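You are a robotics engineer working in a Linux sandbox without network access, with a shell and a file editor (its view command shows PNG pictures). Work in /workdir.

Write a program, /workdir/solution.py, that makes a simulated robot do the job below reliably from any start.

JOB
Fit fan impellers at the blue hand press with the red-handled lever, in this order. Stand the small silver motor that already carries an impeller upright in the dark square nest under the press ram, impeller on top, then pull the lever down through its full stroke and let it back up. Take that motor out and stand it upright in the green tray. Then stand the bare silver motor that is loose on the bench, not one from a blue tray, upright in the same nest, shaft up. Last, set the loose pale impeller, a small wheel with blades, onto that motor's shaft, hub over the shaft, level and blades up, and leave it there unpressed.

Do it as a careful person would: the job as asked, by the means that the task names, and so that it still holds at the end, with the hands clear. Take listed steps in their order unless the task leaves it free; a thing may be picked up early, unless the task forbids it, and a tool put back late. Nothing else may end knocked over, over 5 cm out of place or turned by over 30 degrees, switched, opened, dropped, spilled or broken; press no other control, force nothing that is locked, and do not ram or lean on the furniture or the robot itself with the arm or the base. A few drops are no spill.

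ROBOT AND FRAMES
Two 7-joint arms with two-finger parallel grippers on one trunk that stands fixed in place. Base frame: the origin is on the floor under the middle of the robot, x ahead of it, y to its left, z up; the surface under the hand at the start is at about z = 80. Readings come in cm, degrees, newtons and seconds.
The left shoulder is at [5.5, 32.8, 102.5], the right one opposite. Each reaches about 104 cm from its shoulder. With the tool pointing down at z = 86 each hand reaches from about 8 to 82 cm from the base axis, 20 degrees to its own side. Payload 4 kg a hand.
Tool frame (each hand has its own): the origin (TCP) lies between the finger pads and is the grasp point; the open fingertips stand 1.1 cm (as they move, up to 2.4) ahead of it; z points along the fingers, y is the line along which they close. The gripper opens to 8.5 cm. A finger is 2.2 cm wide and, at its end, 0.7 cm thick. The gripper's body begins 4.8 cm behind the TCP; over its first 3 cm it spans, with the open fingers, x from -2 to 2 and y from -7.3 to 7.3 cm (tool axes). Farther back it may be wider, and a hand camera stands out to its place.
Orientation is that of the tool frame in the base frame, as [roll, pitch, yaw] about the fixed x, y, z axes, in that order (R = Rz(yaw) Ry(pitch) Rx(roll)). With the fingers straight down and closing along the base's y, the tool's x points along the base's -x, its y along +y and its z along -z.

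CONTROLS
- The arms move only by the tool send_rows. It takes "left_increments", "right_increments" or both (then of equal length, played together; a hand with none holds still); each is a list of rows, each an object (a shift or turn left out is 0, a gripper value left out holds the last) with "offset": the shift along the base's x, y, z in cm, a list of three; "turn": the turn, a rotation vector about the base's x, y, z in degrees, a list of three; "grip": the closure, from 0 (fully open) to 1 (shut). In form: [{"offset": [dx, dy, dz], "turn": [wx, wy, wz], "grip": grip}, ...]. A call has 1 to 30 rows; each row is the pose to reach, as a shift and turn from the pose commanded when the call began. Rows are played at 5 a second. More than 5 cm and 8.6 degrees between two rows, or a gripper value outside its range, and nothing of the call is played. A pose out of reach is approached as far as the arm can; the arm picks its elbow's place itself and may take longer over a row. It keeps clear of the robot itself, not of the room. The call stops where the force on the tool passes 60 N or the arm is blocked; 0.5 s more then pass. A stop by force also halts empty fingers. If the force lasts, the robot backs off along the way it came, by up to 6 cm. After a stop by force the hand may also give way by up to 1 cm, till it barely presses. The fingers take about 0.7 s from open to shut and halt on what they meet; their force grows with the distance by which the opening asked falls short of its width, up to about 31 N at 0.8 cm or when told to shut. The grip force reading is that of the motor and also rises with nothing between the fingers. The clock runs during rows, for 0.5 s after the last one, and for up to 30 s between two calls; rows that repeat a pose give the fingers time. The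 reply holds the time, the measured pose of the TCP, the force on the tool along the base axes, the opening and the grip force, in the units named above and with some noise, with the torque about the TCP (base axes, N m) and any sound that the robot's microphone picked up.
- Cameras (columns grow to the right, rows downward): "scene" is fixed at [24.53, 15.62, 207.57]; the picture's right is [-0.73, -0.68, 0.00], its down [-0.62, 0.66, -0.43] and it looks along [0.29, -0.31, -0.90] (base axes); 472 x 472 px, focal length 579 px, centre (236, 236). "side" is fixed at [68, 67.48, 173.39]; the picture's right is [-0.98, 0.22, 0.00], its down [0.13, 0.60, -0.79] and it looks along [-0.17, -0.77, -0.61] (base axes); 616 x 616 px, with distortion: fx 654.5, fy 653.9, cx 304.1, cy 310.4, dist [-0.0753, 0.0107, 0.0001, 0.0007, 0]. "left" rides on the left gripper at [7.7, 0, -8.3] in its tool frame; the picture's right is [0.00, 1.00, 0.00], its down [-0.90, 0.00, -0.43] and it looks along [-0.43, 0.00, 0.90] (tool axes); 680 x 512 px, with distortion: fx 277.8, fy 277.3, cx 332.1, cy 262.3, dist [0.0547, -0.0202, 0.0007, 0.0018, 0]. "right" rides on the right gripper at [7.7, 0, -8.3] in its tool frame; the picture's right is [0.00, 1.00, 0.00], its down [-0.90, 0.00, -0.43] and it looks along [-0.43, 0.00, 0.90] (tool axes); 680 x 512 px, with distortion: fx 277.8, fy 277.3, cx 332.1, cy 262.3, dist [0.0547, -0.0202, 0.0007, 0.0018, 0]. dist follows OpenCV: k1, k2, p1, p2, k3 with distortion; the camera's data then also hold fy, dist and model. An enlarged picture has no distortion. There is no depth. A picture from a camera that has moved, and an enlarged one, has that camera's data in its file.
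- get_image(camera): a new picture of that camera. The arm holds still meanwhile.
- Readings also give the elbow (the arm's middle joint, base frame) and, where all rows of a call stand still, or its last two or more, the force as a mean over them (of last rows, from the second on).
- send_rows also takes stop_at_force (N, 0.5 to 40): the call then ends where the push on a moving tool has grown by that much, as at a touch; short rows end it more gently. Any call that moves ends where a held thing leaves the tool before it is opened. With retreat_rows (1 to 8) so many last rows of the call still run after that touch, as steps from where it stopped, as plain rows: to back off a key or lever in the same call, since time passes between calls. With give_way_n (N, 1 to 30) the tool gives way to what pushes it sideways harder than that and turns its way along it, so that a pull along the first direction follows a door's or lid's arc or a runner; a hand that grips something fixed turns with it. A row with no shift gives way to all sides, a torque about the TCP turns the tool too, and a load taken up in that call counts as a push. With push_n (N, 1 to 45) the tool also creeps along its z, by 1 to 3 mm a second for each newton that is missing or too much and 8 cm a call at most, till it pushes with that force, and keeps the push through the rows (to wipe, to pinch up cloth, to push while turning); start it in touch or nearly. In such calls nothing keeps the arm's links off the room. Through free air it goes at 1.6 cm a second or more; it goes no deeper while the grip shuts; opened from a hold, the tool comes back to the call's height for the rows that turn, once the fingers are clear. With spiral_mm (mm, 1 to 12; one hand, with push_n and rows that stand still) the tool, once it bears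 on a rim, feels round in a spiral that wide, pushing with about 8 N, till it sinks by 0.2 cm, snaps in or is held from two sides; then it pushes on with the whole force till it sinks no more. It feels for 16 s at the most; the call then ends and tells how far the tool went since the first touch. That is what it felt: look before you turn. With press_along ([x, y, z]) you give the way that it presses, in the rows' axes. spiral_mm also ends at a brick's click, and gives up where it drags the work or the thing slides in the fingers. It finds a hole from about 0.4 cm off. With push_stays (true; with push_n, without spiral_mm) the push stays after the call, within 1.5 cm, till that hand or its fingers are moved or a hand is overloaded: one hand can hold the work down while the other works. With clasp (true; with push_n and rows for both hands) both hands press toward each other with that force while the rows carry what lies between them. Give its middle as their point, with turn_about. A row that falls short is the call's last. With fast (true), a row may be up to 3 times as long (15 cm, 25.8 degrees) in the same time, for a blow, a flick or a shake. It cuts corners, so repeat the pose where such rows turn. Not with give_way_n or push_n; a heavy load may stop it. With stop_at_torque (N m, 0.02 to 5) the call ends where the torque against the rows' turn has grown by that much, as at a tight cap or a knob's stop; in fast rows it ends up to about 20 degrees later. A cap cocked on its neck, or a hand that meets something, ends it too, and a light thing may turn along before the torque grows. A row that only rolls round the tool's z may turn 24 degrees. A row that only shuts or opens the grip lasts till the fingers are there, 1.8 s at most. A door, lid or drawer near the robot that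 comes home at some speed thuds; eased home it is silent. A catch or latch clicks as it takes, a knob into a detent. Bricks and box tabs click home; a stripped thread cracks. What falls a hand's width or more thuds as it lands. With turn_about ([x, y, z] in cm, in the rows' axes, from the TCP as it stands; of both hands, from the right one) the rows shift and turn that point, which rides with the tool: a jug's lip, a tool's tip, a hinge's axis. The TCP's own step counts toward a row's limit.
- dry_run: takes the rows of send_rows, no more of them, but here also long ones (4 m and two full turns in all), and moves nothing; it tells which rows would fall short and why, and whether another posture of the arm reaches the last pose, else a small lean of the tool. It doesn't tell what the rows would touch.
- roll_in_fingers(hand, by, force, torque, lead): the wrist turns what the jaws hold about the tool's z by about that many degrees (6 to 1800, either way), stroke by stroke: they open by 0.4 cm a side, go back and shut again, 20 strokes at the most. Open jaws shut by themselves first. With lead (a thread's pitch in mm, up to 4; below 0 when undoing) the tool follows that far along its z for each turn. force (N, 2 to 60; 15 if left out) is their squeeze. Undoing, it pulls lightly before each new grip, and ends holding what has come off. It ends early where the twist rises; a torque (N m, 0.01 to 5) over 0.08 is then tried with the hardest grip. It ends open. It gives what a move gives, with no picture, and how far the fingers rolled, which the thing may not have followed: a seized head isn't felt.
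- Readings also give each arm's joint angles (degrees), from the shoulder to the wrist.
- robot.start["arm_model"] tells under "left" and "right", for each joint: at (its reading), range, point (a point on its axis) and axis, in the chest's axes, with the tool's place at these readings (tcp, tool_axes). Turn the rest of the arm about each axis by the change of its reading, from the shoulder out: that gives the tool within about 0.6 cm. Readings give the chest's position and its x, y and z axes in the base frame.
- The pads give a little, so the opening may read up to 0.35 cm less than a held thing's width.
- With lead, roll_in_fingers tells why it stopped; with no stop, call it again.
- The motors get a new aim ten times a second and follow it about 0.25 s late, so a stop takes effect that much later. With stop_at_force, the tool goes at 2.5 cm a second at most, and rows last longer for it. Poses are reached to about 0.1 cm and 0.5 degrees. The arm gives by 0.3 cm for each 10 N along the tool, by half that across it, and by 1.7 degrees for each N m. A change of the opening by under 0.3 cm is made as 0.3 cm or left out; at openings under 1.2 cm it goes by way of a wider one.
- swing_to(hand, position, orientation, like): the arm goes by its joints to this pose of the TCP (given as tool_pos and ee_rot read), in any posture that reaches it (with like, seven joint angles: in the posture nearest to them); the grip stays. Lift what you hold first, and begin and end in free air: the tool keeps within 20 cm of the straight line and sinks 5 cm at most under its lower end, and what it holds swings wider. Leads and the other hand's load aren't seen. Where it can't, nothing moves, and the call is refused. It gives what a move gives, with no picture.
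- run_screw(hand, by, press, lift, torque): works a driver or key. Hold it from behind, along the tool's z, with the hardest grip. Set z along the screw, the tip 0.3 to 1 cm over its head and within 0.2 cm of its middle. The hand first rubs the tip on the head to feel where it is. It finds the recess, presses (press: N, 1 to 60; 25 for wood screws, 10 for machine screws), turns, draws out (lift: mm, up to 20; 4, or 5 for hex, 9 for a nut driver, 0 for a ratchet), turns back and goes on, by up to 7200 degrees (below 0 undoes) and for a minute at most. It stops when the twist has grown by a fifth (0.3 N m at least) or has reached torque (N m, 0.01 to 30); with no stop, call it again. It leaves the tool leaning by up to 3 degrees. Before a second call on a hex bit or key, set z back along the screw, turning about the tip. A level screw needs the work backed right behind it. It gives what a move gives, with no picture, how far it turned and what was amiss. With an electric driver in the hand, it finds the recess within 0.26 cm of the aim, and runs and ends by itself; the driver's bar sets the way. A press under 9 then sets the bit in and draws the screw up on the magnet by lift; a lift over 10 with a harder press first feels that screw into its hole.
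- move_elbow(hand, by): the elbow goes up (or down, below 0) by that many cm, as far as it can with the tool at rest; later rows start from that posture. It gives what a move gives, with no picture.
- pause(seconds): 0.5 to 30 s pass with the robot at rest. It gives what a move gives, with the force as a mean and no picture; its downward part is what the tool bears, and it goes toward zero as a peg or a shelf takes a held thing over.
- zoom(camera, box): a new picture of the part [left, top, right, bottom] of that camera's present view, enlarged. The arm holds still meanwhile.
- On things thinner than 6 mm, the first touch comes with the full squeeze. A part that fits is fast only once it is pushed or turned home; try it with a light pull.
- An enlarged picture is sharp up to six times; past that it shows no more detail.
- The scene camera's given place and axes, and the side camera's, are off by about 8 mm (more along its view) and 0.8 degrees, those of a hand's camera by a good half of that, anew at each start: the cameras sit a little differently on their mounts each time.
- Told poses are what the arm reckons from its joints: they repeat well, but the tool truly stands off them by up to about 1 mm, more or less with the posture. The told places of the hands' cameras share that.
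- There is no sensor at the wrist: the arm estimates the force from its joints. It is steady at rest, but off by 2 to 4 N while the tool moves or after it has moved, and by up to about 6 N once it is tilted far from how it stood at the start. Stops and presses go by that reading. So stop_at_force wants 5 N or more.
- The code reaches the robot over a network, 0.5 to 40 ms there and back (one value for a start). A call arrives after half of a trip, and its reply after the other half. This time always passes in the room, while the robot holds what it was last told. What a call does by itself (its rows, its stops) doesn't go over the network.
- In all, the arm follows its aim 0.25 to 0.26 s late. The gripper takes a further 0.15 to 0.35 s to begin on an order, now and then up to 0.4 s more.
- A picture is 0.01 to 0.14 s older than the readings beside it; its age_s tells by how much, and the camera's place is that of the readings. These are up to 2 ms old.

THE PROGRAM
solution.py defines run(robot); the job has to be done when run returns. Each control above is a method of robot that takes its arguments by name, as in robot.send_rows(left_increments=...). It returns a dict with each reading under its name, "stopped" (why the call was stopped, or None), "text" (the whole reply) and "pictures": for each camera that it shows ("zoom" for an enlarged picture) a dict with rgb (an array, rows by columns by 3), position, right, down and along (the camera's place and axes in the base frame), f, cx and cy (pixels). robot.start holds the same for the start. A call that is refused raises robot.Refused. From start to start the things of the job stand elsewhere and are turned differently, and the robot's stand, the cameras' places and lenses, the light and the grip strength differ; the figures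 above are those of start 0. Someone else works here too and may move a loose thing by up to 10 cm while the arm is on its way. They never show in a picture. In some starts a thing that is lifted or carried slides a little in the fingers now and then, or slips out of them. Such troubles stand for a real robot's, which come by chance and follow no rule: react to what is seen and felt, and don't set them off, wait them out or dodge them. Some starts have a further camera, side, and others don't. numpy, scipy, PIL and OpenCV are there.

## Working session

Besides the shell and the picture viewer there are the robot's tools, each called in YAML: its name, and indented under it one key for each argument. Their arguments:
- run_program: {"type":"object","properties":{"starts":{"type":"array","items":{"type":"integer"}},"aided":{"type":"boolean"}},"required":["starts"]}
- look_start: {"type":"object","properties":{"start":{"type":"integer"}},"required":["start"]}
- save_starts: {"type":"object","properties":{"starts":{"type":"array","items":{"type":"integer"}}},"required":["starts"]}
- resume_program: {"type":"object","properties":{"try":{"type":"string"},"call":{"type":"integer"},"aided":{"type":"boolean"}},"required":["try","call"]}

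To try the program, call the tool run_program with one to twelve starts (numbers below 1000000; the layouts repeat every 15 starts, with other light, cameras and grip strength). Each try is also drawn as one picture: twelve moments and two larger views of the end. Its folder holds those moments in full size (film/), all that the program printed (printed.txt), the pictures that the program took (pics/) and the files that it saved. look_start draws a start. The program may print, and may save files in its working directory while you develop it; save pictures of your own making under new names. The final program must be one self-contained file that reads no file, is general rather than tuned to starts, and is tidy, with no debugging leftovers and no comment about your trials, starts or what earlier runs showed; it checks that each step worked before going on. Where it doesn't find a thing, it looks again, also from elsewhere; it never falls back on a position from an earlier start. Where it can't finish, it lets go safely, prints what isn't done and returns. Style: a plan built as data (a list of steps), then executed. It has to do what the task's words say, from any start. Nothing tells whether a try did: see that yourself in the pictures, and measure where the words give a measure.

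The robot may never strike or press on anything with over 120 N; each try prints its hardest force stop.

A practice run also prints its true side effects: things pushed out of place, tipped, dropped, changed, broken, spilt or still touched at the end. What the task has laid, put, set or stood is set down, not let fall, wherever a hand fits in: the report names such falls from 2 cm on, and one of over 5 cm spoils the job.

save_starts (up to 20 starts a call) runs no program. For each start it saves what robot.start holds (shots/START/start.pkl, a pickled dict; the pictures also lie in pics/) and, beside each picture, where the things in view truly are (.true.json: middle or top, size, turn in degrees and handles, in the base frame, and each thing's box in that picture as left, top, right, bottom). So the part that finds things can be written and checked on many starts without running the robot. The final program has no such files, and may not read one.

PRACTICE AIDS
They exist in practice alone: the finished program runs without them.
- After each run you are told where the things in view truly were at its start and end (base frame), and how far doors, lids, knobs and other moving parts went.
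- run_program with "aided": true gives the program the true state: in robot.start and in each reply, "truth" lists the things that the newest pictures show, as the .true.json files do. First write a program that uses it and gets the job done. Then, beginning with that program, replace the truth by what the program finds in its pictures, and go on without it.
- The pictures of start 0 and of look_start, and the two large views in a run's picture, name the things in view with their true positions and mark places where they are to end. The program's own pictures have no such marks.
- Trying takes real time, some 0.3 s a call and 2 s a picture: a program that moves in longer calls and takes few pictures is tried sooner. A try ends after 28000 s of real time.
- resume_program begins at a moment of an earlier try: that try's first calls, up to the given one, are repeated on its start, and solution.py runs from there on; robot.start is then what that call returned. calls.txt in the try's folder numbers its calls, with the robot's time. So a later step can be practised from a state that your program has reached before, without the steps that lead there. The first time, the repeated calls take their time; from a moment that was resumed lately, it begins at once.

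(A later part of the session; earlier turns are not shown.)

run_program:
  starts: [54,55,56,57,58,59,45,46,47,48,49,50]

```text
start 54: the program ran to its end; ended at 230 s after 144 calls; force stops 0; side effects: none; picture: runs/025_start54/film.png
truly, at the start (base frame, cm): motor with loose impeller middle [65.9, 39.8, 82.6], turned 89.0 degrees; arbor press nest top [73.0, 23.0, 83.8], turned -90.0 degrees; arbor press lever middle [79.5, 17.0, 116.3], turned to -0.0 degrees (shut 0.0, open 100.0); passed tray top [58.1, -25.7, 80.4], turned -22.0 degrees; untested small motor middle [58.6, 11.6, 82.6], turned 174.0 degrees; unchecked impeller middle [48.7, 13.7, 80.8], turned 11.0 degrees; motor reject tray middle [45.0, -50.3, 82.5], turned 0.0 degrees; arbor press ram middle [73.0, 23.0, 106.5], slid to -0.0 (shut 0.0, open 6.0); passed tray middle [58.1, -25.7, 81.5], turned -22.0 degrees; impeller middle [65.9, 39.8, 85.5], slid to 0.0 (shut 0.0, open 0.5); impeller balancer power switch middle [56.5, -56.0, 84.0], turned to 0.0 degrees (shut 0.0, open 70.0)
truly, at the end (base frame, cm): motor with loose impeller middle [64.0, -26.0, 83.0], turned 73.0 degrees; arbor press nest top [73.0, 23.0, 83.8], turned -90.0 degrees; arbor press lever middle [79.5, 17.0, 116.3], turned to -0.0 degrees (shut 0.0, open 100.0); passed tray top [58.1, -25.7, 80.4], turned -22.0 degrees; untested small motor middle [73.0, 23.0, 86.4], turned 159.0 degrees; unchecked impeller middle [73.1, 23.0, 89.9], turned -16.0 degrees; arbor press ram middle [73.0, 23.0, 106.5], slid to 0.0 (shut 0.0, open 6.0); motor tester ram middle [75.0, -10.0, 103.9], slid to 0.0 (shut 0.0, open 8.5); to check tray middle [43.0, -75.3, 81.5], turned -90.0 degrees;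 motor reject tray middle [45.0, -50.3, 82.5], turned 0.0 degrees
truly, parts that move: arbor press lever turns from 0 (shut) to 100 (open) degrees: -0 at the start, -0 to 100 on the way, -0 at the end; arbor press ram slides from 0 (shut) to 60 (open) mm: -0 at the start, -0 to 60 on the way, 0 at the end; impeller slides from 0 (shut) to 5 (open) mm: 0 at the start, 0 to 5 on the way, 5 at the end; impeller balancer power switch turns from 0 (shut) to 70 (open) degrees: 0 at the start, 0 to 0 on the way, 0 at the end; motor tester ram slides from 0 (shut) to 85 (open) mm: 0 at the start, 0 to 0 on the way, 0 at the end; motor bench tools drawer slides from 0 (shut) to 352 (open) mm: 0 at the start, 0 to 0 on the way, 0 at the end; motor tester power switch turns from 0 (shut) to 70 (open) degrees: 0 at the start, 0 to 0 on the way, 0 at the end; motor tester start button slides from 0 (shut) to 4 (open) mm: -0 at the start, -0 to -0 on the way, -0 at the end
The job is done.

start 55: the program ran to its end; ended at 269 s after 181 calls; force stops 0; side effects: rotor tipped; picture: runs/025_start55/film.png
truly, at the start (base frame, cm): motor with loose impeller middle [53.3, 8.0, 82.6], turned 56.0 degrees; arbor press nest top [68.0, 8.0, 83.8], turned -90.0 degrees; arbor press lever middle [74.5, 2.0, 116.3], turned to -0.0 degrees (shut 0.0, open 100.0); passed tray top [49.6, -43.7, 80.4], turned -164.0 degrees; untested small motor middle [34.4, -13.2, 82.6], turned -100.0 degrees; unchecked impeller middle [51.3, -14.2, 80.8], turned 22.0 degrees; motor tester ram middle [70.0, -25.0, 103.9], slid to 0.0 (shut 0.0, open 8.5); passed tray middle [49.6, -43.7, 81.5], turned -164.0 degrees; arbor press ram middle [68.0, 8.0, 106.5], slid to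 -0.0 (shut 0.0, open 6.0); impeller middle [53.3, 8.0, 85.5], slid to 0.0 (shut 0.0, open 0.5); motor tester power switch middle [67.5, -37.7, 84.8], turned to 0.0 degrees (shut 0.0, open 70.0); motor tester start button middle [68.1, -43.0, 84.5], slid to -0.0 (shut 0.0, open 0.4); motor reject tray middle [40.0, -64.4, 82.5], turned 0.0 degrees
truly, at the end (base frame, cm): motor with loose impeller middle [60.2, -26.7, 82.0], turned 55.0 degrees; arbor press nest top [68.0, 8.0, 83.8], turned -90.0 degrees; arbor press lever middle [74.5, 2.0, 116.3], turned to -0.0 degrees (shut 0.0, open 100.0); passed tray top [49.6, -43.7, 80.4], turned -164.0 degrees; untested small motor middle [34.4, -13.2, 82.6], turned -100.0 degrees; unchecked impeller middle [51.3, -14.2, 80.8], turned 22.0 degrees; motor reject tray middle [40.0, -64.4, 82.5], turned 0.0 degrees; arbor press ram middle [68.0, 8.0, 106.5], slid to 0.0 (shut 0.0, open 6.0)
truly, parts that move: arbor press lever turns from 0 (shut) to 100 (open) degrees: -0 at the start, -0 to 100 on the way, -0 at the end; motor tester ram slides from 0 (shut) to 85 (open) mm: 0 at the start, 0 to 0 on the way, 0 at the end; arbor press ram slides from 0 (shut) to 60 (open) mm: -0 at the start, -0 to 60 on the way, 0 at the end; impeller slides from 0 (shut) to 5 (open) mm: 0 at the start, 0 to 5 on the way, 5 at the end; motor tester power switch turns from 0 (shut) to 70 (open) degrees: 0 at the start, 0 to 0 on the way, 0 at the end; motor tester start button slides from 0 (shut) to 4 (open) mm: -0 at the start, -0 to -0 on the way, -0 at the end; impeller balancer power switch turns from 0 (shut) to 70 (open) degrees: 0 at the start, 0 to 0 on the way, 0 at the end; motor bench tools drawer slides from 0 (shut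) to 352 (open) mm: 0 at the start, 0 to 0 on the way, 0 at the end
Trouble while trying to stand that motor in the green tray: the arm was stopped: stopped in row 29 (left hand): the held thing left the tool; the commanded pose is now the measured one.
Trouble while trying to stand that motor in the green tray: the pressed motor is not to be seen.
Trouble while trying to stand that motor in the green tray: the pressed motor is not to be seen.
Trouble while trying to stand that motor in the green tray: the pressed motor is not to be seen.
Trouble while trying to stand that motor in the green tray: the pressed motor is not to be seen.
Not done: stand that motor in the green tray; stand the bare motor in the nest; set the loose impeller on its shaft; take the hand away.

start 56: the program ran to its end; ended at 1467 s after 789 calls; force stops 0; side effects: none; picture: runs/025_start56/film.png
truly, at the start (base frame, cm): motor with loose impeller middle [54.9, 22.8, 82.6], turned 72.0 degrees; arbor press nest top [68.0, 8.0, 83.8], turned -90.0 degrees; arbor press lever middle [74.5, 2.0, 116.3], turned to -0.0 degrees (shut 0.0, open 100.0); passed tray top [39.5, -21.6, 80.4], turned 87.0 degrees; untested small motor middle [54.5, 16.0, 82.6], turned -14.0 degrees; unchecked impeller middle [40.7, -1.4, 80.8], turned 124.0 degrees; impeller middle [54.9, 22.8, 85.5], slid to 0.0 (shut 0.0, open 0.5); motor reject tray middle [40.0, -47.3, 82.5], turned 0.0 degrees; passed tray middle [39.5, -21.6, 81.5], turned 87.0 degrees; motor tester ram middle [70.0, -25.0, 103.9], slid to 0.0 (shut 0.0, open 8.5); arbor press ram middle [68.0, 8.0, 106.5], slid to -0.0 (shut 0.0, open 6.0); motor tester power switch middle [67.5, -37.7, 84.8], turned to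 0.0 degrees (shut 0.0, open 70.0); motor tester start button middle [68.1, -43.0, 84.5], slid to -0.0 (shut 0.0, open 0.4)
truly, at the end (base frame, cm): motor with loose impeller middle [54.9, 22.8, 82.6], turned 72.0 degrees; arbor press nest top [68.0, 8.0, 83.8], turned -90.0 degrees; arbor press lever middle [74.5, 2.0, 116.3], turned to -0.0 degrees (shut 0.0, open 100.0); passed tray top [39.5, -21.6, 80.4], turned 87.0 degrees; untested small motor middle [54.5, 16.0, 82.6], turned -14.0 degrees; unchecked impeller middle [40.7, -1.4, 80.8], turned 124.0 degrees; passed tray middle [39.5, -21.6, 81.5], turned 87.0 degrees; motor tester ram middle [70.0, -25.0, 103.9], slid to 0.0 (shut 0.0, open 8.5); motor reject tray middle [40.0, -47.3, 82.5], turned 0.0 degrees; motor bench tools drawer middle [42.0, -18.0, 69.0], slid to 0.0 (shut 0.0, open 35.2); motor tester power switch middle [67.5, -37.7, 84.8], turned to 0.0 degrees (shut 0.0, open 70.0); to check tray middle [38.0, -72.3, 81.5], turned -90.0 degrees; arbor press ram middle [68.0, 8.0, 106.5], slid to -0.0 (shut 0.0, open 6.0); motor tester start button middle [68.1, -43.0, 84.5], slid to -0.0 (shut 0.0, open 0.4)
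truly, parts that move: arbor press lever turns from 0 (shut) to 100 (open) degrees: -0 at the start, -0 to -0 on the way, -0 at the end; impeller slides from 0 (shut) to 5 (open) mm: 0 at the start, 0 to 0 on the way, 0 at the end; motor tester ram slides from 0 (shut) to 85 (open) mm: 0 at the start, 0 to 0 on the way, 0 at the end; arbor press ram slides from 0 (shut) to 60 (open) mm: -0 at the start, -0 to -0 on the way, -0 at the end; motor tester power switch turns from 0 (shut) to 70 (open) degrees: 0 at the start, 0 to 0 on the way, 0 at the end; motor tester start button slides from 0 (shut) to 4 (open) mm: -0 at the start, -0 to -0 on the way, -0 at the end; impeller balancer power switch turns from 0 (shut) to 70 (open) degrees: 0 at the start, 0 to 0 on the way, 0 at the end; motor bench tools drawer slides from 0 (shut) to 352 (open) mm: 0 at the start, 0 to 0 on the way, 0 at the end
Trouble while trying to stand the motor that carries an impeller in the nest: the motor with the loose impeller does not stay put.
Trouble while trying to stand the motor that carries an impeller in the nest: the motor with the loose impeller does not stay put.
Trouble while trying to stand the motor that carries an impeller in the nest: the motor with the loose impeller does not stay put.
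Trouble while trying to stand the motor that carries an impeller in the nest: the motor with the loose impeller does not stay put.
Trouble while trying to stand the motor that carries an impeller in the nest: the motor with the loose impeller does not stay put.
Not done: stand the motor that carries an impeller in the nest; pull the lever through its stroke and let it back up; stand that motor in the green tray; stand the bare motor in the nest; set the loose impeller on its shaft; take the hand away.

start 57: the program ran to its end; ended at 247 s after 150 calls; force stops 0; side effects: none; picture: runs/025_start57/film.png
truly, at the start (base frame, cm): motor with loose impeller middle [48.7, 25.9, 82.6], turned 24.0 degrees; arbor press nest top [68.0, 13.0, 83.8], turned -90.0 degrees; arbor press lever middle [74.5, 7.0, 116.3], turned to -0.0 degrees (shut 0.0, open 100.0); passed tray top [41.3, -24.1, 80.4], turned -95.0 degrees; untested small motor middle [51.1, 32.9, 82.6], turned -143.0 degrees; unchecked impeller middle [41.4, -5.9, 80.8], turned -26.0 degrees; impeller middle [48.7, 25.9, 85.5], slid to 0.0 (shut 0.0, open 0.5); passed tray middle [41.3, -24.1, 81.5], turned -95.0 degrees; motor reject tray middle [40.0, -46.2, 82.5], turned 0.0 degrees; motor tester ram middle [70.0, -20.0, 103.9], slid to 0.0 (shut 0.0, open 8.5); arbor press ram middle [68.0, 13.0, 106.5], slid to -0.0 (shut 0.0, open 6.0); motor tester power switch middle [67.5, -32.7, 84.8], turned to 0.0 degrees (shut 0.0, open 70.0); motor tester start button middle [68.1, -38.0, 84.5], slid to -0.0 (shut 0.0, open 0.4)
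truly, at the end (base frame, cm): motor with loose impeller middle [38.7, -31.0, 83.0], turned -96.0 degrees; arbor press nest top [68.0, 13.0, 83.8], turned -90.0 degrees; arbor press lever middle [74.5, 7.0, 116.3], turned to -0.0 degrees (shut 0.0, open 100.0); passed tray top [41.3, -24.1, 80.4], turned -94.0 degrees; untested small motor middle [67.9, 12.9, 86.4], turned 177.0 degrees; unchecked impeller middle [67.9, 12.9, 89.9], turned 51.0 degrees; arbor press ram middle [68.0, 13.0, 106.5], slid to 0.0 (shut 0.0, open 6.0); motor tester ram middle [70.0, -20.0, 103.9], slid to 0.0 (shut 0.0, open 8.5); to check tray middle [38.0, -71.2, 81.5], turned -90.0 degrees; motor bench tools drawer middle [42.0, -13.0, 69.0], slid to 0.0 (shut 0.0, open 35.2); motor reject tray middle [40.0, -46.2, 82.5], turned 0.0 degrees; passed tray middle [41.3, -24.1, 81.5], turned -94.0 degrees
truly, parts that move: arbor press lever turns from 0 (shut) to 100 (open) degrees: -0 at the start, -0 to 100 on the way, -0 at the end; impeller slides from 0 (shut) to 5 (open) mm: 0 at the start, 0 to 5 on the way, 5 at the end; motor tester ram slides from 0 (shut) to 85 (open) mm: 0 at the start, 0 to 0 on the way, 0 at the end; arbor press ram slides from 0 (shut) to 60 (open) mm: -0 at the start, -0 to 60 on the way, 0 at the end; motor tester power switch turns from 0 (shut) to 70 (open) degrees: 0 at the start, 0 to 0 on the way, 0 at the end; motor tester start button slides from 0 (shut) to 4 (open) mm: -0 at the start, -0 to -0 on the way, -0 at the end; impeller balancer power switch turns from 0 (shut) to 70 (open) degrees: 0 at the start, 0 to 0 on the way, 0 at the end; motor bench tools drawer slides from 0 (shut) to 352 (open) mm: 0 at the start, 0 to 0 on the way, 0 at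 the end
The job is done.

start 58: the program ran to its end; ended at 291 s after 231 calls; force stops 0; side effects: rotor tipped; picture: runs/025_start58/film.png
truly, at the start (base frame, cm): motor with loose impeller middle [69.9, 17.5, 82.6], turned 60.0 degrees; arbor press nest top [78.0, 18.0, 83.8], turned -90.0 degrees; arbor press lever middle [84.5, 12.0, 116.3], turned to -0.0 degrees (shut 0.0, open 100.0); passed tray top [46.5, -20.0, 80.4], turned -168.0 degrees; untested small motor middle [63.2, 6.7, 82.6], turned -164.0 degrees; unchecked impeller middle [54.9, 1.1, 80.8], turned 97.0 degrees; motor reject tray middle [50.0, -41.2, 82.5], turned 0.0 degrees; passed tray middle [46.5, -20.0, 81.5], turned -168.0 degrees; arbor press ram middle [78.0, 18.0, 106.5], slid to -0.0 (shut 0.0, open 6.0)
truly, at the end (base frame, cm): motor with loose impeller middle [75.4, 4.0, 82.0], turned -75.0 degrees; arbor press nest top [78.0, 18.0, 83.8], turned -90.0 degrees; arbor press lever middle [84.5, 12.0, 116.3], turned to -0.0 degrees (shut 0.0, open 100.0); passed tray top [46.5, -20.0, 80.4], turned -168.0 degrees; untested small motor middle [63.2, 6.7, 82.6], turned -164.0 degrees; unchecked impeller middle [54.9, 1.1, 80.8], turned 97.0 degrees
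truly, parts that move: arbor press lever turns from 0 (shut) to 100 (open) degrees: -0 at the start, -0 to 99.9 on the way, -0 at the end; arbor press ram slides from 0 (shut) to 60 (open) mm: -0 at the start, -0 to 60 on the way, 0 at the end; impeller balancer power switch turns from 0 (shut) to 70 (open) degrees: 0 at the start, 0 to 0 on the way, 0 at the end; impeller slides from 0 (shut) to 5 (open) mm: 0 at the start, 0 to 5 on the way, 5 at the end; motor bench tools drawer slides from 0 (shut) to 352 (open) mm: 0 at the start, 0 to 0 on the way, 0 at the end; motor tester ram slides from 0 (shut) to 85 (open) mm: 0 at the start, 0 to 0 on the way, 0 at the end; motor tester power switch turns from 0 (shut) to 70 (open) degrees: 0 at the start, 0 to 0 on the way, 0 at the end; motor tester start button slides from 0 (shut) to 4 (open) mm: -0 at the start, -0 to -0 on the way, -0 at the end
Trouble while trying to stand that motor in the green tray: the arm was stopped: stopped in row 7 (left hand): the held thing left the tool; the commanded pose is now the measured one.
Trouble while trying to stand that motor in the green tray: the pressed motor is not to be seen.
Trouble while trying to stand that motor in the green tray: the pressed motor is not to be seen.
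Trouble while trying to stand that motor in the green tray: the pressed motor is not to be seen.
Trouble while trying to stand that motor in the green tray: the pressed motor is not to be seen.
Not done: stand that motor in the green tray; stand the bare motor in the nest; set the loose impeller on its shaft; take the hand away.

start 59: the program ran to its end; ended at 236 s after 147 calls; force stops 0; side effects: none; picture: runs/025_start59/film.png
truly, at the start (base frame, cm): motor with loose impeller middle [66.6, 20.7, 82.6], turned -122.0 degrees; arbor press nest top [83.0, 13.0, 83.8], turned -90.0 degrees; arbor press lever middle [89.5, 7.0, 116.3], turned to -0.0 degrees (shut 0.0, open 100.0); passed tray top [57.6, -26.4, 80.4], turned 14.0 degrees; untested small motor middle [54.6, 21.7, 82.6], turned 120.0 degrees; unchecked impeller middle [54.6, -9.0, 80.8], turned 91.0 degrees; passed tray middle [57.6, -26.4, 81.5], turned 14.0 degrees; motor reject tray middle [58.4, -52.0, 82.5], turned 0.0 degrees; impeller middle [66.6, 20.7, 85.5], slid to 0.0 (shut 0.0, open 0.5)
truly, at the end (base frame, cm): motor with loose impeller middle [65.0, -26.7, 83.0], turned -162.0 degrees; arbor press nest top [83.0, 13.0, 83.8], turned -90.0 degrees; arbor press lever middle [89.5, 7.0, 116.3], turned to -0.0 degrees (shut 0.0, open 100.0); passed tray top [57.6, -26.4, 80.4], turned 14.0 degrees; untested small motor middle [83.0, 13.1, 86.4], turned 90.0 degrees; unchecked impeller middle [83.1, 13.1, 89.9], turned 92.0 degrees; arbor press ram middle [83.0, 13.0, 106.5], slid to 0.0 (shut 0.0, open 6.0); motor tester ram middle [85.0, -20.0, 103.9], slid to 0.0 (shut 0.0, open 8.5); motor bench tools drawer middle [57.0, -13.0, 69.0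], slid to 0.0 (shut 0.0, open 35.2); impeller middle [65.0, -26.7, 85.4], slid to 0.5 (shut 0.0, open 0.5)
truly, parts that move: arbor press lever turns from 0 (shut) to 100 (open) degrees: -0 at the start, -0 to 99.8 on the way, -0 at the end; impeller slides from 0 (shut) to 5 (open) mm: 0 at the start, 0 to 5 on the way, 5 at the end; arbor press ram slides from 0 (shut) to 60 (open) mm: -0 at the start, -0 to 59.9 on the way, 0 at the end; motor bench tools drawer slides from 0 (shut) to 352 (open) mm: 0 at the start, 0 to 0 on the way, 0 at the end; motor tester ram slides from 0 (shut) to 85 (open) mm: 0 at the start, 0 to 0 on the way, 0 at the end; motor tester power switch turns from 0 (shut) to 70 (open) degrees: 0 at the start, 0 to 0 on the way, 0 at the end; motor tester start button slides from 0 (shut) to 4 (open) mm: -0 at the start, -0 to -0 on the way, -0 at the end; impeller balancer power switch turns from 0 (shut) to 70 (open) degrees: 0 at the start, 0 to 0 on the way, 0 at the end
The job is done.

start 45: the program ran to its end; ended at 251 s after 159 calls; force stops 0; side effects: none; picture: runs/025_start45/film.png
truly, at the start (base frame, cm): motor with loose impeller middle [56.9, 0.5, 82.6], turned 3.0 degrees; arbor press nest top [68.0, 3.0, 83.8], turned -90.0 degrees; arbor press lever middle [74.5, -3.0, 116.3], turned to -0.0 degrees (shut 0.0, open 100.0); passed tray top [49.2, -45.5, 80.4], turned -92.0 degrees; untested small motor middle [47.2, -18.0, 82.6], turned 145.0 degrees; unchecked impeller middle [40.6, -13.8, 80.8], turned 82.0 degrees; motor tester ram middle [70.0, -30.0, 103.9], slid to 0.0 (shut 0.0, open 8.5); passed tray middle [49.2, -45.5, 81.5], turned -92.0 degrees; motor tester power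 switch middle [67.5, -42.7, 84.8], turned to 0.0 degrees (shut 0.0, open 70.0); arbor press ram middle [68.0, 3.0, 106.5], slid to -0.0 (shut 0.0, open 6.0); motor tester start button middle [68.1, -48.0, 84.5], slid to -0.0 (shut 0.0, open 0.4)
truly, at the end (base frame, cm): motor with loose impeller middle [51.2, -49.7, 83.0], turned -58.0 degrees; arbor press nest top [68.0, 3.0, 83.8], turned -90.0 degrees; arbor press lever middle [74.5, -3.0, 116.3], turned to -0.0 degrees (shut 0.0, open 100.0); passed tray top [49.2, -45.5, 80.4], turned -92.0 degrees; untested small motor middle [68.0, 2.9, 86.4], turned -180.0 degrees; unchecked impeller middle [68.0, 2.9, 89.9], turned 107.0 degrees; arbor press ram middle [68.0, 3.0, 106.5], slid to 0.0 (shut 0.0, open 6.0); motor tester ram middle [70.0, -30.0, 103.9], slid to 0.0 (shut 0.0, open 8.5); motor bench tools drawer middle [42.0, -23.0, 69.0], slid to 0.0 (shut 0.0, open 35.2); motor reject tray middle [40.0, -68.3, 82.5], turned 0.0 degrees
truly, parts that move: arbor press lever turns from 0 (shut) to 100 (open) degrees: -0 at the start, -0 to 99.9 on the way, -0 at the end; motor tester ram slides from 0 (shut) to 85 (open) mm: 0 at the start, 0 to 0 on the way, 0 at the end; motor tester power switch turns from 0 (shut) to 70 (open) degrees: 0 at the start, 0 to 0 on the way, 0 at the end; arbor press ram slides from 0 (shut) to 60 (open) mm: -0 at the start, -0 to 60 on the way, 0 at the end; motor tester start button slides from 0 (shut) to 4 (open) mm: -0 at the start, -0 to -0 on the way, -0 at the end; impeller balancer power switch turns from 0 (shut) to 70 (open) degrees: 0 at the start, 0 to 0 on the way, 0 at the end; impeller slides from 0 (shut) to 5 (open) mm: 0 at the start, 0 to 5 on the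 way, 5 at the end; motor bench tools drawer slides from 0 (shut) to 352 (open) mm: 0 at the start, 0 to 0 on the way, 0 at the end
Trouble while trying to set the loose impeller on its shaft: the arm was stopped: stopped in row 19 (left hand): the held thing left the tool; the commanded pose is now the measured one.
The job is done.

start 46: the program ran to its end; ended at 267 s after 181 calls; force stops 0; side effects: rotor tipped; picture: runs/025_start46/film.png
truly, at the start (base frame, cm): motor with loose impeller middle [65.6, 19.3, 82.6], turned 137.0 degrees; arbor press nest top [68.0, 8.0, 83.8], turned -90.0 degrees; arbor press lever middle [74.5, 2.0, 116.3], turned to -0.0 degrees (shut 0.0, open 100.0); passed tray top [37.9, -22.1, 80.4], turned 90.0 degrees; untested small motor middle [51.5, 6.1, 82.6], turned 90.0 degrees; unchecked impeller middle [39.9, -3.9, 80.8], turned -77.0 degrees; passed tray middle [37.9, -22.1, 81.5], turned 90.0 degrees; motor reject tray middle [40.0, -48.1, 82.5], turned 0.0 degrees; motor tester ram middle [70.0, -25.0, 103.9], slid to 0.0 (shut 0.0, open 8.5); arbor press ram middle [68.0, 8.0, 106.5], slid to -0.0 (shut 0.0, open 6.0); motor tester power switch middle [67.5, -37.7, 84.8], turned to 0.0 degrees (shut 0.0, open 70.0); impeller middle [65.6, 19.3, 85.5], slid to 0.0 (shut 0.0, open 0.5); motor tester start button middle [68.1, -43.0, 84.5], slid to -0.0 (shut 0.0, open 0.4)
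truly, at the end (base frame, cm): motor with loose impeller middle [64.6, -9.9, 82.0], turned -123.0 degrees; arbor press nest top [68.0, 8.0, 83.8], turned -90.0 degrees; arbor press lever middle [74.5, 2.0, 116.3], turned to -0.0 degrees (shut 0.0, open 100.0); passed tray top [37.9, -22.1, 80.4], turned 90.0 degrees; untested small motor middle [51.5, 6.1, 82.6], turned 90.0 degrees; unchecked impeller middle [39.9, -3.9, 80.8], turned -77.0 degrees; to check tray middle [38.0, -73.1, 81.5], turned -90.0 degrees; arbor press ram middle [68.0, 8.0, 106.5], slid to 0.0 (shut 0.0, open 6.0); motor reject tray middle [40.0, -48.1, 82.5], turned 0.0 degrees
truly, parts that move: arbor press lever turns from 0 (shut) to 100 (open) degrees: -0 at the start, -0 to 100 on the way, -0 at the end; motor tester ram slides from 0 (shut) to 85 (open) mm: 0 at the start, 0 to 0 on the way, 0 at the end; arbor press ram slides from 0 (shut) to 60 (open) mm: -0 at the start, -0 to 60 on the way, 0 at the end; motor tester power switch turns from 0 (shut) to 70 (open) degrees: 0 at the start, 0 to 0 on the way, 0 at the end; impeller slides from 0 (shut) to 5 (open) mm: 0 at the start, 0 to 5 on the way, 5 at the end; motor tester start button slides from 0 (shut) to 4 (open) mm: -0 at the start, -0 to -0 on the way, -0 at the end; impeller balancer power switch turns from 0 (shut) to 70 (open) degrees: 0 at the start, 0 to 0 on the way, 0 at the end; motor bench tools drawer slides from 0 (shut) to 352 (open) mm: 0 at the start, 0 to 0 on the way, 0 at the end
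Trouble while trying to stand that motor in the green tray: the arm was stopped: stopped in row 18 (left hand): the held thing left the tool; the commanded pose is now the measured one.
Trouble while trying to stand that motor in the green tray: the pressed motor is not to be seen.
Trouble while trying to stand that motor in the green tray: the pressed motor is not to be seen.
Trouble while trying to stand that motor in the green tray: the pressed motor is not to be seen.
Trouble while trying to stand that motor in the green tray: the pressed motor is not to be seen.
Not done: stand that motor in the green tray; stand the bare motor in the nest; set the loose impeller on its shaft; take the hand away.

start 47: the program ran to its end; ended at 258 s after 165 calls; force stops 0; side effects: none; picture: runs/025_start47/film.png
truly, at the start (base frame, cm): motor with loose impeller middle [56.8, 9.9, 82.6], turned 165.0 degrees; arbor press nest top [68.0, 3.0, 83.8], turned -90.0 degrees; arbor press lever middle [74.5, -3.0, 116.3], turned to -0.0 degrees (shut 0.0, open 100.0); passed tray top [50.0, -42.3, 80.4], turned -102.0 degrees; untested small motor middle [64.5, -7.0, 82.6], turned 7.0 degrees; unchecked impeller middle [50.0, -22.0, 80.8], turned -64.0 degrees; motor tester ram middle [70.0, -30.0, 103.9], slid to 0.0 (shut 0.0, open 8.5); passed tray middle [50.0, -42.3, 81.5], turned -102.0 degrees; impeller middle [56.8, 9.9, 85.5], slid to 0.0 (shut 0.0, open 0.5); motor tester power switch middle [67.5, -42.7, 84.8], turned to 0.0 degrees (shut 0.0, open 70.0); arbor press ram middle [68.0, 3.0, 106.5], slid to -0.0 (shut 0.0, open 6.0); motor tester start button middle [68.1, -48.0, 84.5], slid to -0.0 (shut 0.0, open 0.4)
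truly, at the end (base frame, cm): motor with loose impeller middle [52.6, -47.3, 83.0], turned 118.0 degrees; arbor press nest top [68.0, 3.0, 83.8], turned -90.0 degrees; arbor press lever middle [74.5, -3.0, 116.3], turned to -0.0 degrees (shut 0.0, open 100.0); passed tray top [50.0, -42.3, 80.4], turned -102.0 degrees; untested small motor middle [68.1, 3.0, 86.4], turned 15.0 degrees; unchecked impeller middle [68.1, 2.9, 89.9], turned -45.0 degrees; arbor press ram middle [68.0, 3.0, 106.5], slid to 0.0 (shut 0.0, open 6.0); motor tester ram middle [70.0, -30.0, 103.9], slid to 0.0 (shut 0.0, open 8.5); motor bench tools drawer middle [42.0, -23.0, 69.0], slid to 0.0 (shut 0.0, open 35.2); motor reject tray middle [40.0, -68.7, 82.5], turned 0.0 degrees
truly, parts that move: arbor press lever turns from 0 (shut) to 100 (open) degrees: -0 at the start, -0 to 99.9 on the way, -0 at the end; motor tester ram slides from 0 (shut) to 85 (open) mm: 0 at the start, 0 to 0 on the way, 0 at the end; impeller slides from 0 (shut) to 5 (open) mm: 0 at the start, 0 to 5 on the way, 5 at the end; motor tester power switch turns from 0 (shut) to 70 (open) degrees: 0 at the start, 0 to 0 on the way, 0 at the end; arbor press ram slides from 0 (shut) to 60 (open) mm: -0 at the start, -0 to 60 on the way, 0 at the end; motor tester start button slides from 0 (shut) to 4 (open) mm: -0 at the start, -0 to -0 on the way, -0 at the end; impeller balancer power switch turns from 0 (shut) to 70 (open) degrees: 0 at the start, 0 to 0 on the way, 0 at the end; motor bench tools drawer slides from 0 (shut) to 352 (open) mm: 0 at the start, 0 to 0 on the way, 0 at the end
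The job is done.

start 48: the program ran to its end; ended at 255 s after 153 calls; force stops 0; side effects: none; picture: runs/025_start48/film.png
truly, at the start (base frame, cm): motor with loose impeller middle [51.6, 8.8, 82.6], turned -58.0 degrees; arbor press nest top [68.0, 8.0, 83.8], turned -90.0 degrees; arbor press lever middle [74.5, 2.0, 116.3], turned to -0.0 degrees (shut 0.0, open 100.0); passed tray top [39.9, -24.6, 80.4], turned -136.0 degrees; untested small motor middle [44.6, 20.5, 82.6], turned 142.0 degrees; unchecked impeller middle [45.3, -3.3, 80.8], turned 5.0 degrees; passed tray middle [39.9, -24.6, 81.5], turned -136.0 degrees; motor tester ram middle [70.0, -25.0, 103.9], slid to 0.0 (shut 0.0, open 8.5); motor reject tray middle [40.0, -51.1, 82.5], turned 0.0 degrees; impeller middle [51.6, 8.8, 85.5], slid to 0.0 (shut 0.0, open 0.5); arbor press ram middle [68.0, 8.0, 106.5], slid to -0.0 (shut 0.0, open 6.0); motor tester power switch middle [67.5, -37.7, 84.8], turned to 0.0 degrees (shut 0.0, open 70.0); motor tester start button middle [68.1, -43.0, 84.5], slid to -0.0 (shut 0.0, open 0.4)
truly, at the end (base frame, cm): motor with loose impeller middle [37.1, -30.1, 83.0], turned -148.0 degrees; arbor press nest top [68.0, 8.0, 83.8], turned -90.0 degrees; arbor press lever middle [74.5, 2.0, 116.3], turned to -0.0 degrees (shut 0.0, open 100.0); passed tray top [39.9, -24.6, 80.4], turned -136.0 degrees; untested small motor middle [68.0, 7.8, 86.4], turned 117.0 degrees; unchecked impeller middle [67.9, 7.8, 89.9], turned 72.0 degrees; arbor press ram middle [68.0, 8.0, 106.5], slid to 0.0 (shut 0.0, open 6.0); motor tester ram middle [70.0, -25.0, 103.9], slid to 0.0 (shut 0.0, open 8.5); motor bench tools drawer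 middle [42.0, -18.0, 69.0], slid to 0.0 (shut 0.0, open 35.2); passed tray middle [39.9, -24.6, 81.5], turned -136.0 degrees; motor reject tray middle [40.0, -51.1, 82.5], turned 0.0 degrees; to check tray middle [38.0, -76.1, 81.5], turned -90.0 degrees; impeller middle [37.1, -30.1, 85.4], slid to 0.5 (shut 0.0, open 0.5)
truly, parts that move: arbor press lever turns from 0 (shut) to 100 (open) degrees: -0 at the start, -0 to 100 on the way, -0 at the end; motor tester ram slides from 0 (shut) to 85 (open) mm: 0 at the start, 0 to 0 on the way, 0 at the end; impeller slides from 0 (shut) to 5 (open) mm: 0 at the start, 0 to 5 on the way, 5 at the end; arbor press ram slides from 0 (shut) to 60 (open) mm: -0 at the start, -0 to 60 on the way, 0 at the end; motor tester power switch turns from 0 (shut) to 70 (open) degrees: 0 at the start, 0 to 0 on the way, 0 at the end; motor tester start button slides from 0 (shut) to 4 (open) mm: -0 at the start, -0 to -0 on the way, -0 at the end; impeller balancer power switch turns from 0 (shut) to 70 (open) degrees: 0 at the start, 0 to 0 on the way, 0 at the end; motor bench tools drawer slides from 0 (shut) to 352 (open) mm: 0 at the start, 0 to 0 on the way, 0 at the end
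The job is done.

start 49: the program ran to its end; ended at 335 s after 210 calls; force stops 0; side effects: none; picture: runs/025_start49/film.png
truly, at the start (base frame, cm): motor with loose impeller middle [59.3, 27.4, 82.6], turned 174.0 degrees; arbor press nest top [68.0, 8.0, 83.8], turned -90.0 degrees; arbor press lever middle [74.5, 2.0, 116.3], turned to -0.0 degrees (shut 0.0, open 100.0); passed tray top [35.1, -25.1, 80.4], turned 153.0 degrees; untested small motor middle [43.4, -8.0, 82.6], turned -25.0 degrees; unchecked impeller middle [50.0, -0.7, 80.8], turned 171.0 degrees; passed tray middle [35.1, -25.1, 81.5], turned 153.0 degrees; motor reject tray middle [40.0, -47.8, 82.5], turned 0.0 degrees; motor tester ram middle [70.0, -25.0, 103.9], slid to 0.0 (shut 0.0, open 8.5); impeller middle [59.3, 27.4, 85.5], slid to 0.0 (shut 0.0, open 0.5); arbor press ram middle [68.0, 8.0, 106.5], slid to -0.0 (shut 0.0, open 6.0); motor tester power switch middle [67.5, -37.7, 84.8], turned to 0.0 degrees (shut 0.0, open 70.0); motor tester start button middle [68.1, -43.0, 84.5], slid to -0.0 (shut 0.0, open 0.4)
truly, at the end (base frame, cm): motor with loose impeller middle [42.2, -30.3, 83.0], turned 129.0 degrees; arbor press nest top [68.0, 8.0, 83.8], turned -90.0 degrees; arbor press lever middle [74.5, 2.0, 116.3], turned to -0.0 degrees (shut 0.0, open 100.0); passed tray top [35.1, -25.1, 80.4], turned 153.0 degrees; untested small motor middle [68.0, 7.9, 86.4], turned 31.0 degrees; unchecked impeller middle [68.0, 7.9, 89.9], turned 150.0 degrees; arbor press ram middle [68.0, 8.0, 106.5], slid to 0.0 (shut 0.0, open 6.0); motor tester ram middle [70.0, -25.0, 103.9], slid to 0.0 (shut 0.0, open 8.5); motor bench tools drawer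 middle [42.0, -18.0, 69.0], slid to 0.0 (shut 0.0, open 35.2); to check tray middle [38.0, -72.8, 81.5], turned -90.0 degrees; passed tray middle [35.1, -25.1, 81.5], turned 153.0 degrees; impeller middle [42.2, -30.3, 85.4], slid to 0.5 (shut 0.0, open 0.5); motor reject tray middle [40.0, -47.8, 82.5], turned 0.0 degrees
truly, parts that move: arbor press lever turns from 0 (shut) to 100 (open) degrees: -0 at the start, -0 to 100 on the way, -0 at the end; motor tester ram slides from 0 (shut) to 85 (open) mm: 0 at the start, 0 to 0 on the way, 0 at the end; impeller slides from 0 (shut) to 5 (open) mm: 0 at the start, 0 to 5 on the way, 5 at the end; arbor press ram slides from 0 (shut) to 60 (open) mm: -0 at the start, -0 to 60 on the way, 0 at the end; motor tester power switch turns from 0 (shut) to 70 (open) degrees: 0 at the start, 0 to 0 on the way, 0 at the end; motor tester start button slides from 0 (shut) to 4 (open) mm: -0 at the start, -0 to -0 on the way, -0 at the end; impeller balancer power switch turns from 0 (shut) to 70 (open) degrees: 0 at the start, 0 to 0 on the way, 0 at the end; motor bench tools drawer slides from 0 (shut) to 352 (open) mm: 0 at the start, 0 to 0 on the way, 0 at the end
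Trouble while trying to stand that motor in the green tray: the tray is not where it was.
Trouble while trying to stand the bare motor in the nest: the arm was stopped: stopped in row 24 (left hand): the held thing left the tool; the commanded pose is now the measured one.
Trouble while trying to set the loose impeller on its shaft: the arm was stopped: stopped in row 12 (left hand): the held thing left the tool; the commanded pose is now the measured one.
The job is done.

start 50: the program ran to its end; ended at 289 s after 173 calls; force stops 0; side effects: none; picture: runs/025_start50/film.png
truly, at the start (base frame, cm): motor with loose impeller middle [60.0, 19.8, 82.6], turned -91.0 degrees; arbor press nest top [73.0, 13.0, 83.8], turned -90.0 degrees; arbor press lever middle [79.5, 7.0, 116.3], turned to -0.0 degrees (shut 0.0, open 100.0); passed tray top [36.9, -6.4, 80.4], turned 83.0 degrees; untested small motor middle [40.8, 12.5, 82.6], turned 114.0 degrees; unchecked impeller middle [54.9, -0.2, 80.8], turned 118.0 degrees; motor reject tray middle [45.0, -44.3, 82.5], turned 0.0 degrees; impeller middle [60.0, 19.8, 85.5], slid to 0.0 (shut 0.0, open 0.5); motor tester ram middle [75.0, -20.0, 103.9], slid to 0.0 (shut 0.0, open 8.5); arbor press ram middle [73.0, 13.0, 106.5], slid to -0.0 (shut 0.0, open 6.0); passed tray middle [36.9, -6.4, 81.5], turned 83.0 degrees
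truly, at the end (base frame, cm): motor with loose impeller middle [37.6, -16.8, 83.0], turned -178.0 degrees; arbor press nest top [73.0, 13.0, 83.8], turned -90.0 degrees; arbor press lever middle [79.5, 7.0, 116.3], turned to -0.0 degrees (shut 0.0, open 100.0); passed tray top [36.8, -6.6, 80.4], turned 82.0 degrees; untested small motor middle [72.9, 13.0, 86.4], turned -172.0 degrees; unchecked impeller middle [72.8, 13.0, 89.9], turned -146.0 degrees; arbor press ram middle [73.0, 13.0, 106.5], slid to 0.0 (shut 0.0, open 6.0); passed tray middle [36.8, -6.6, 81.5], turned 82.0 degrees; motor tester ram middle [75.0, -20.0, 103.9], slid to 0.0 (shut 0.0, open 8.5); motor bench tools drawer middle [47.0, -13.0, 69.0], slid to 0.0 (shut 0.0, open 35.2); impeller middle [37.6, -16.8, 85.4], slid to 0.5 (shut 0.0, open 0.5); to check tray middle [43.0, -69.3, 81.5], turned -90.0 degrees
truly, parts that move: arbor press lever turns from 0 (shut) to 100 (open) degrees: -0 at the start, -0 to 100 on the way, -0 at the end; impeller slides from 0 (shut) to 5 (open) mm: 0 at the start, 0 to 5 on the way, 5 at the end; motor tester ram slides from 0 (shut) to 85 (open) mm: 0 at the start, 0 to 0 on the way, 0 at the end; arbor press ram slides from 0 (shut) to 60 (open) mm: -0 at the start, -0 to 60 on the way, 0 at the end; impeller balancer power switch turns from 0 (shut) to 70 (open) degrees: 0 at the start, 0 to 0 on the way, 0 at the end; motor bench tools drawer slides from 0 (shut) to 352 (open) mm: 0 at the start, 0 to 0 on the way, 0 at the end; motor tester power switch turns from 0 (shut) to 70 (open) degrees: 0 at the start, 0 to 0 on the way, 0 at the end; motor tester start button slides from 0 (shut) to 4 (open) mm: -0 at the start, -0 to -0 on the way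, -0 at the end
Trouble while trying to stand that motor in the green tray: the tray is not where it was.
The job is done.
```

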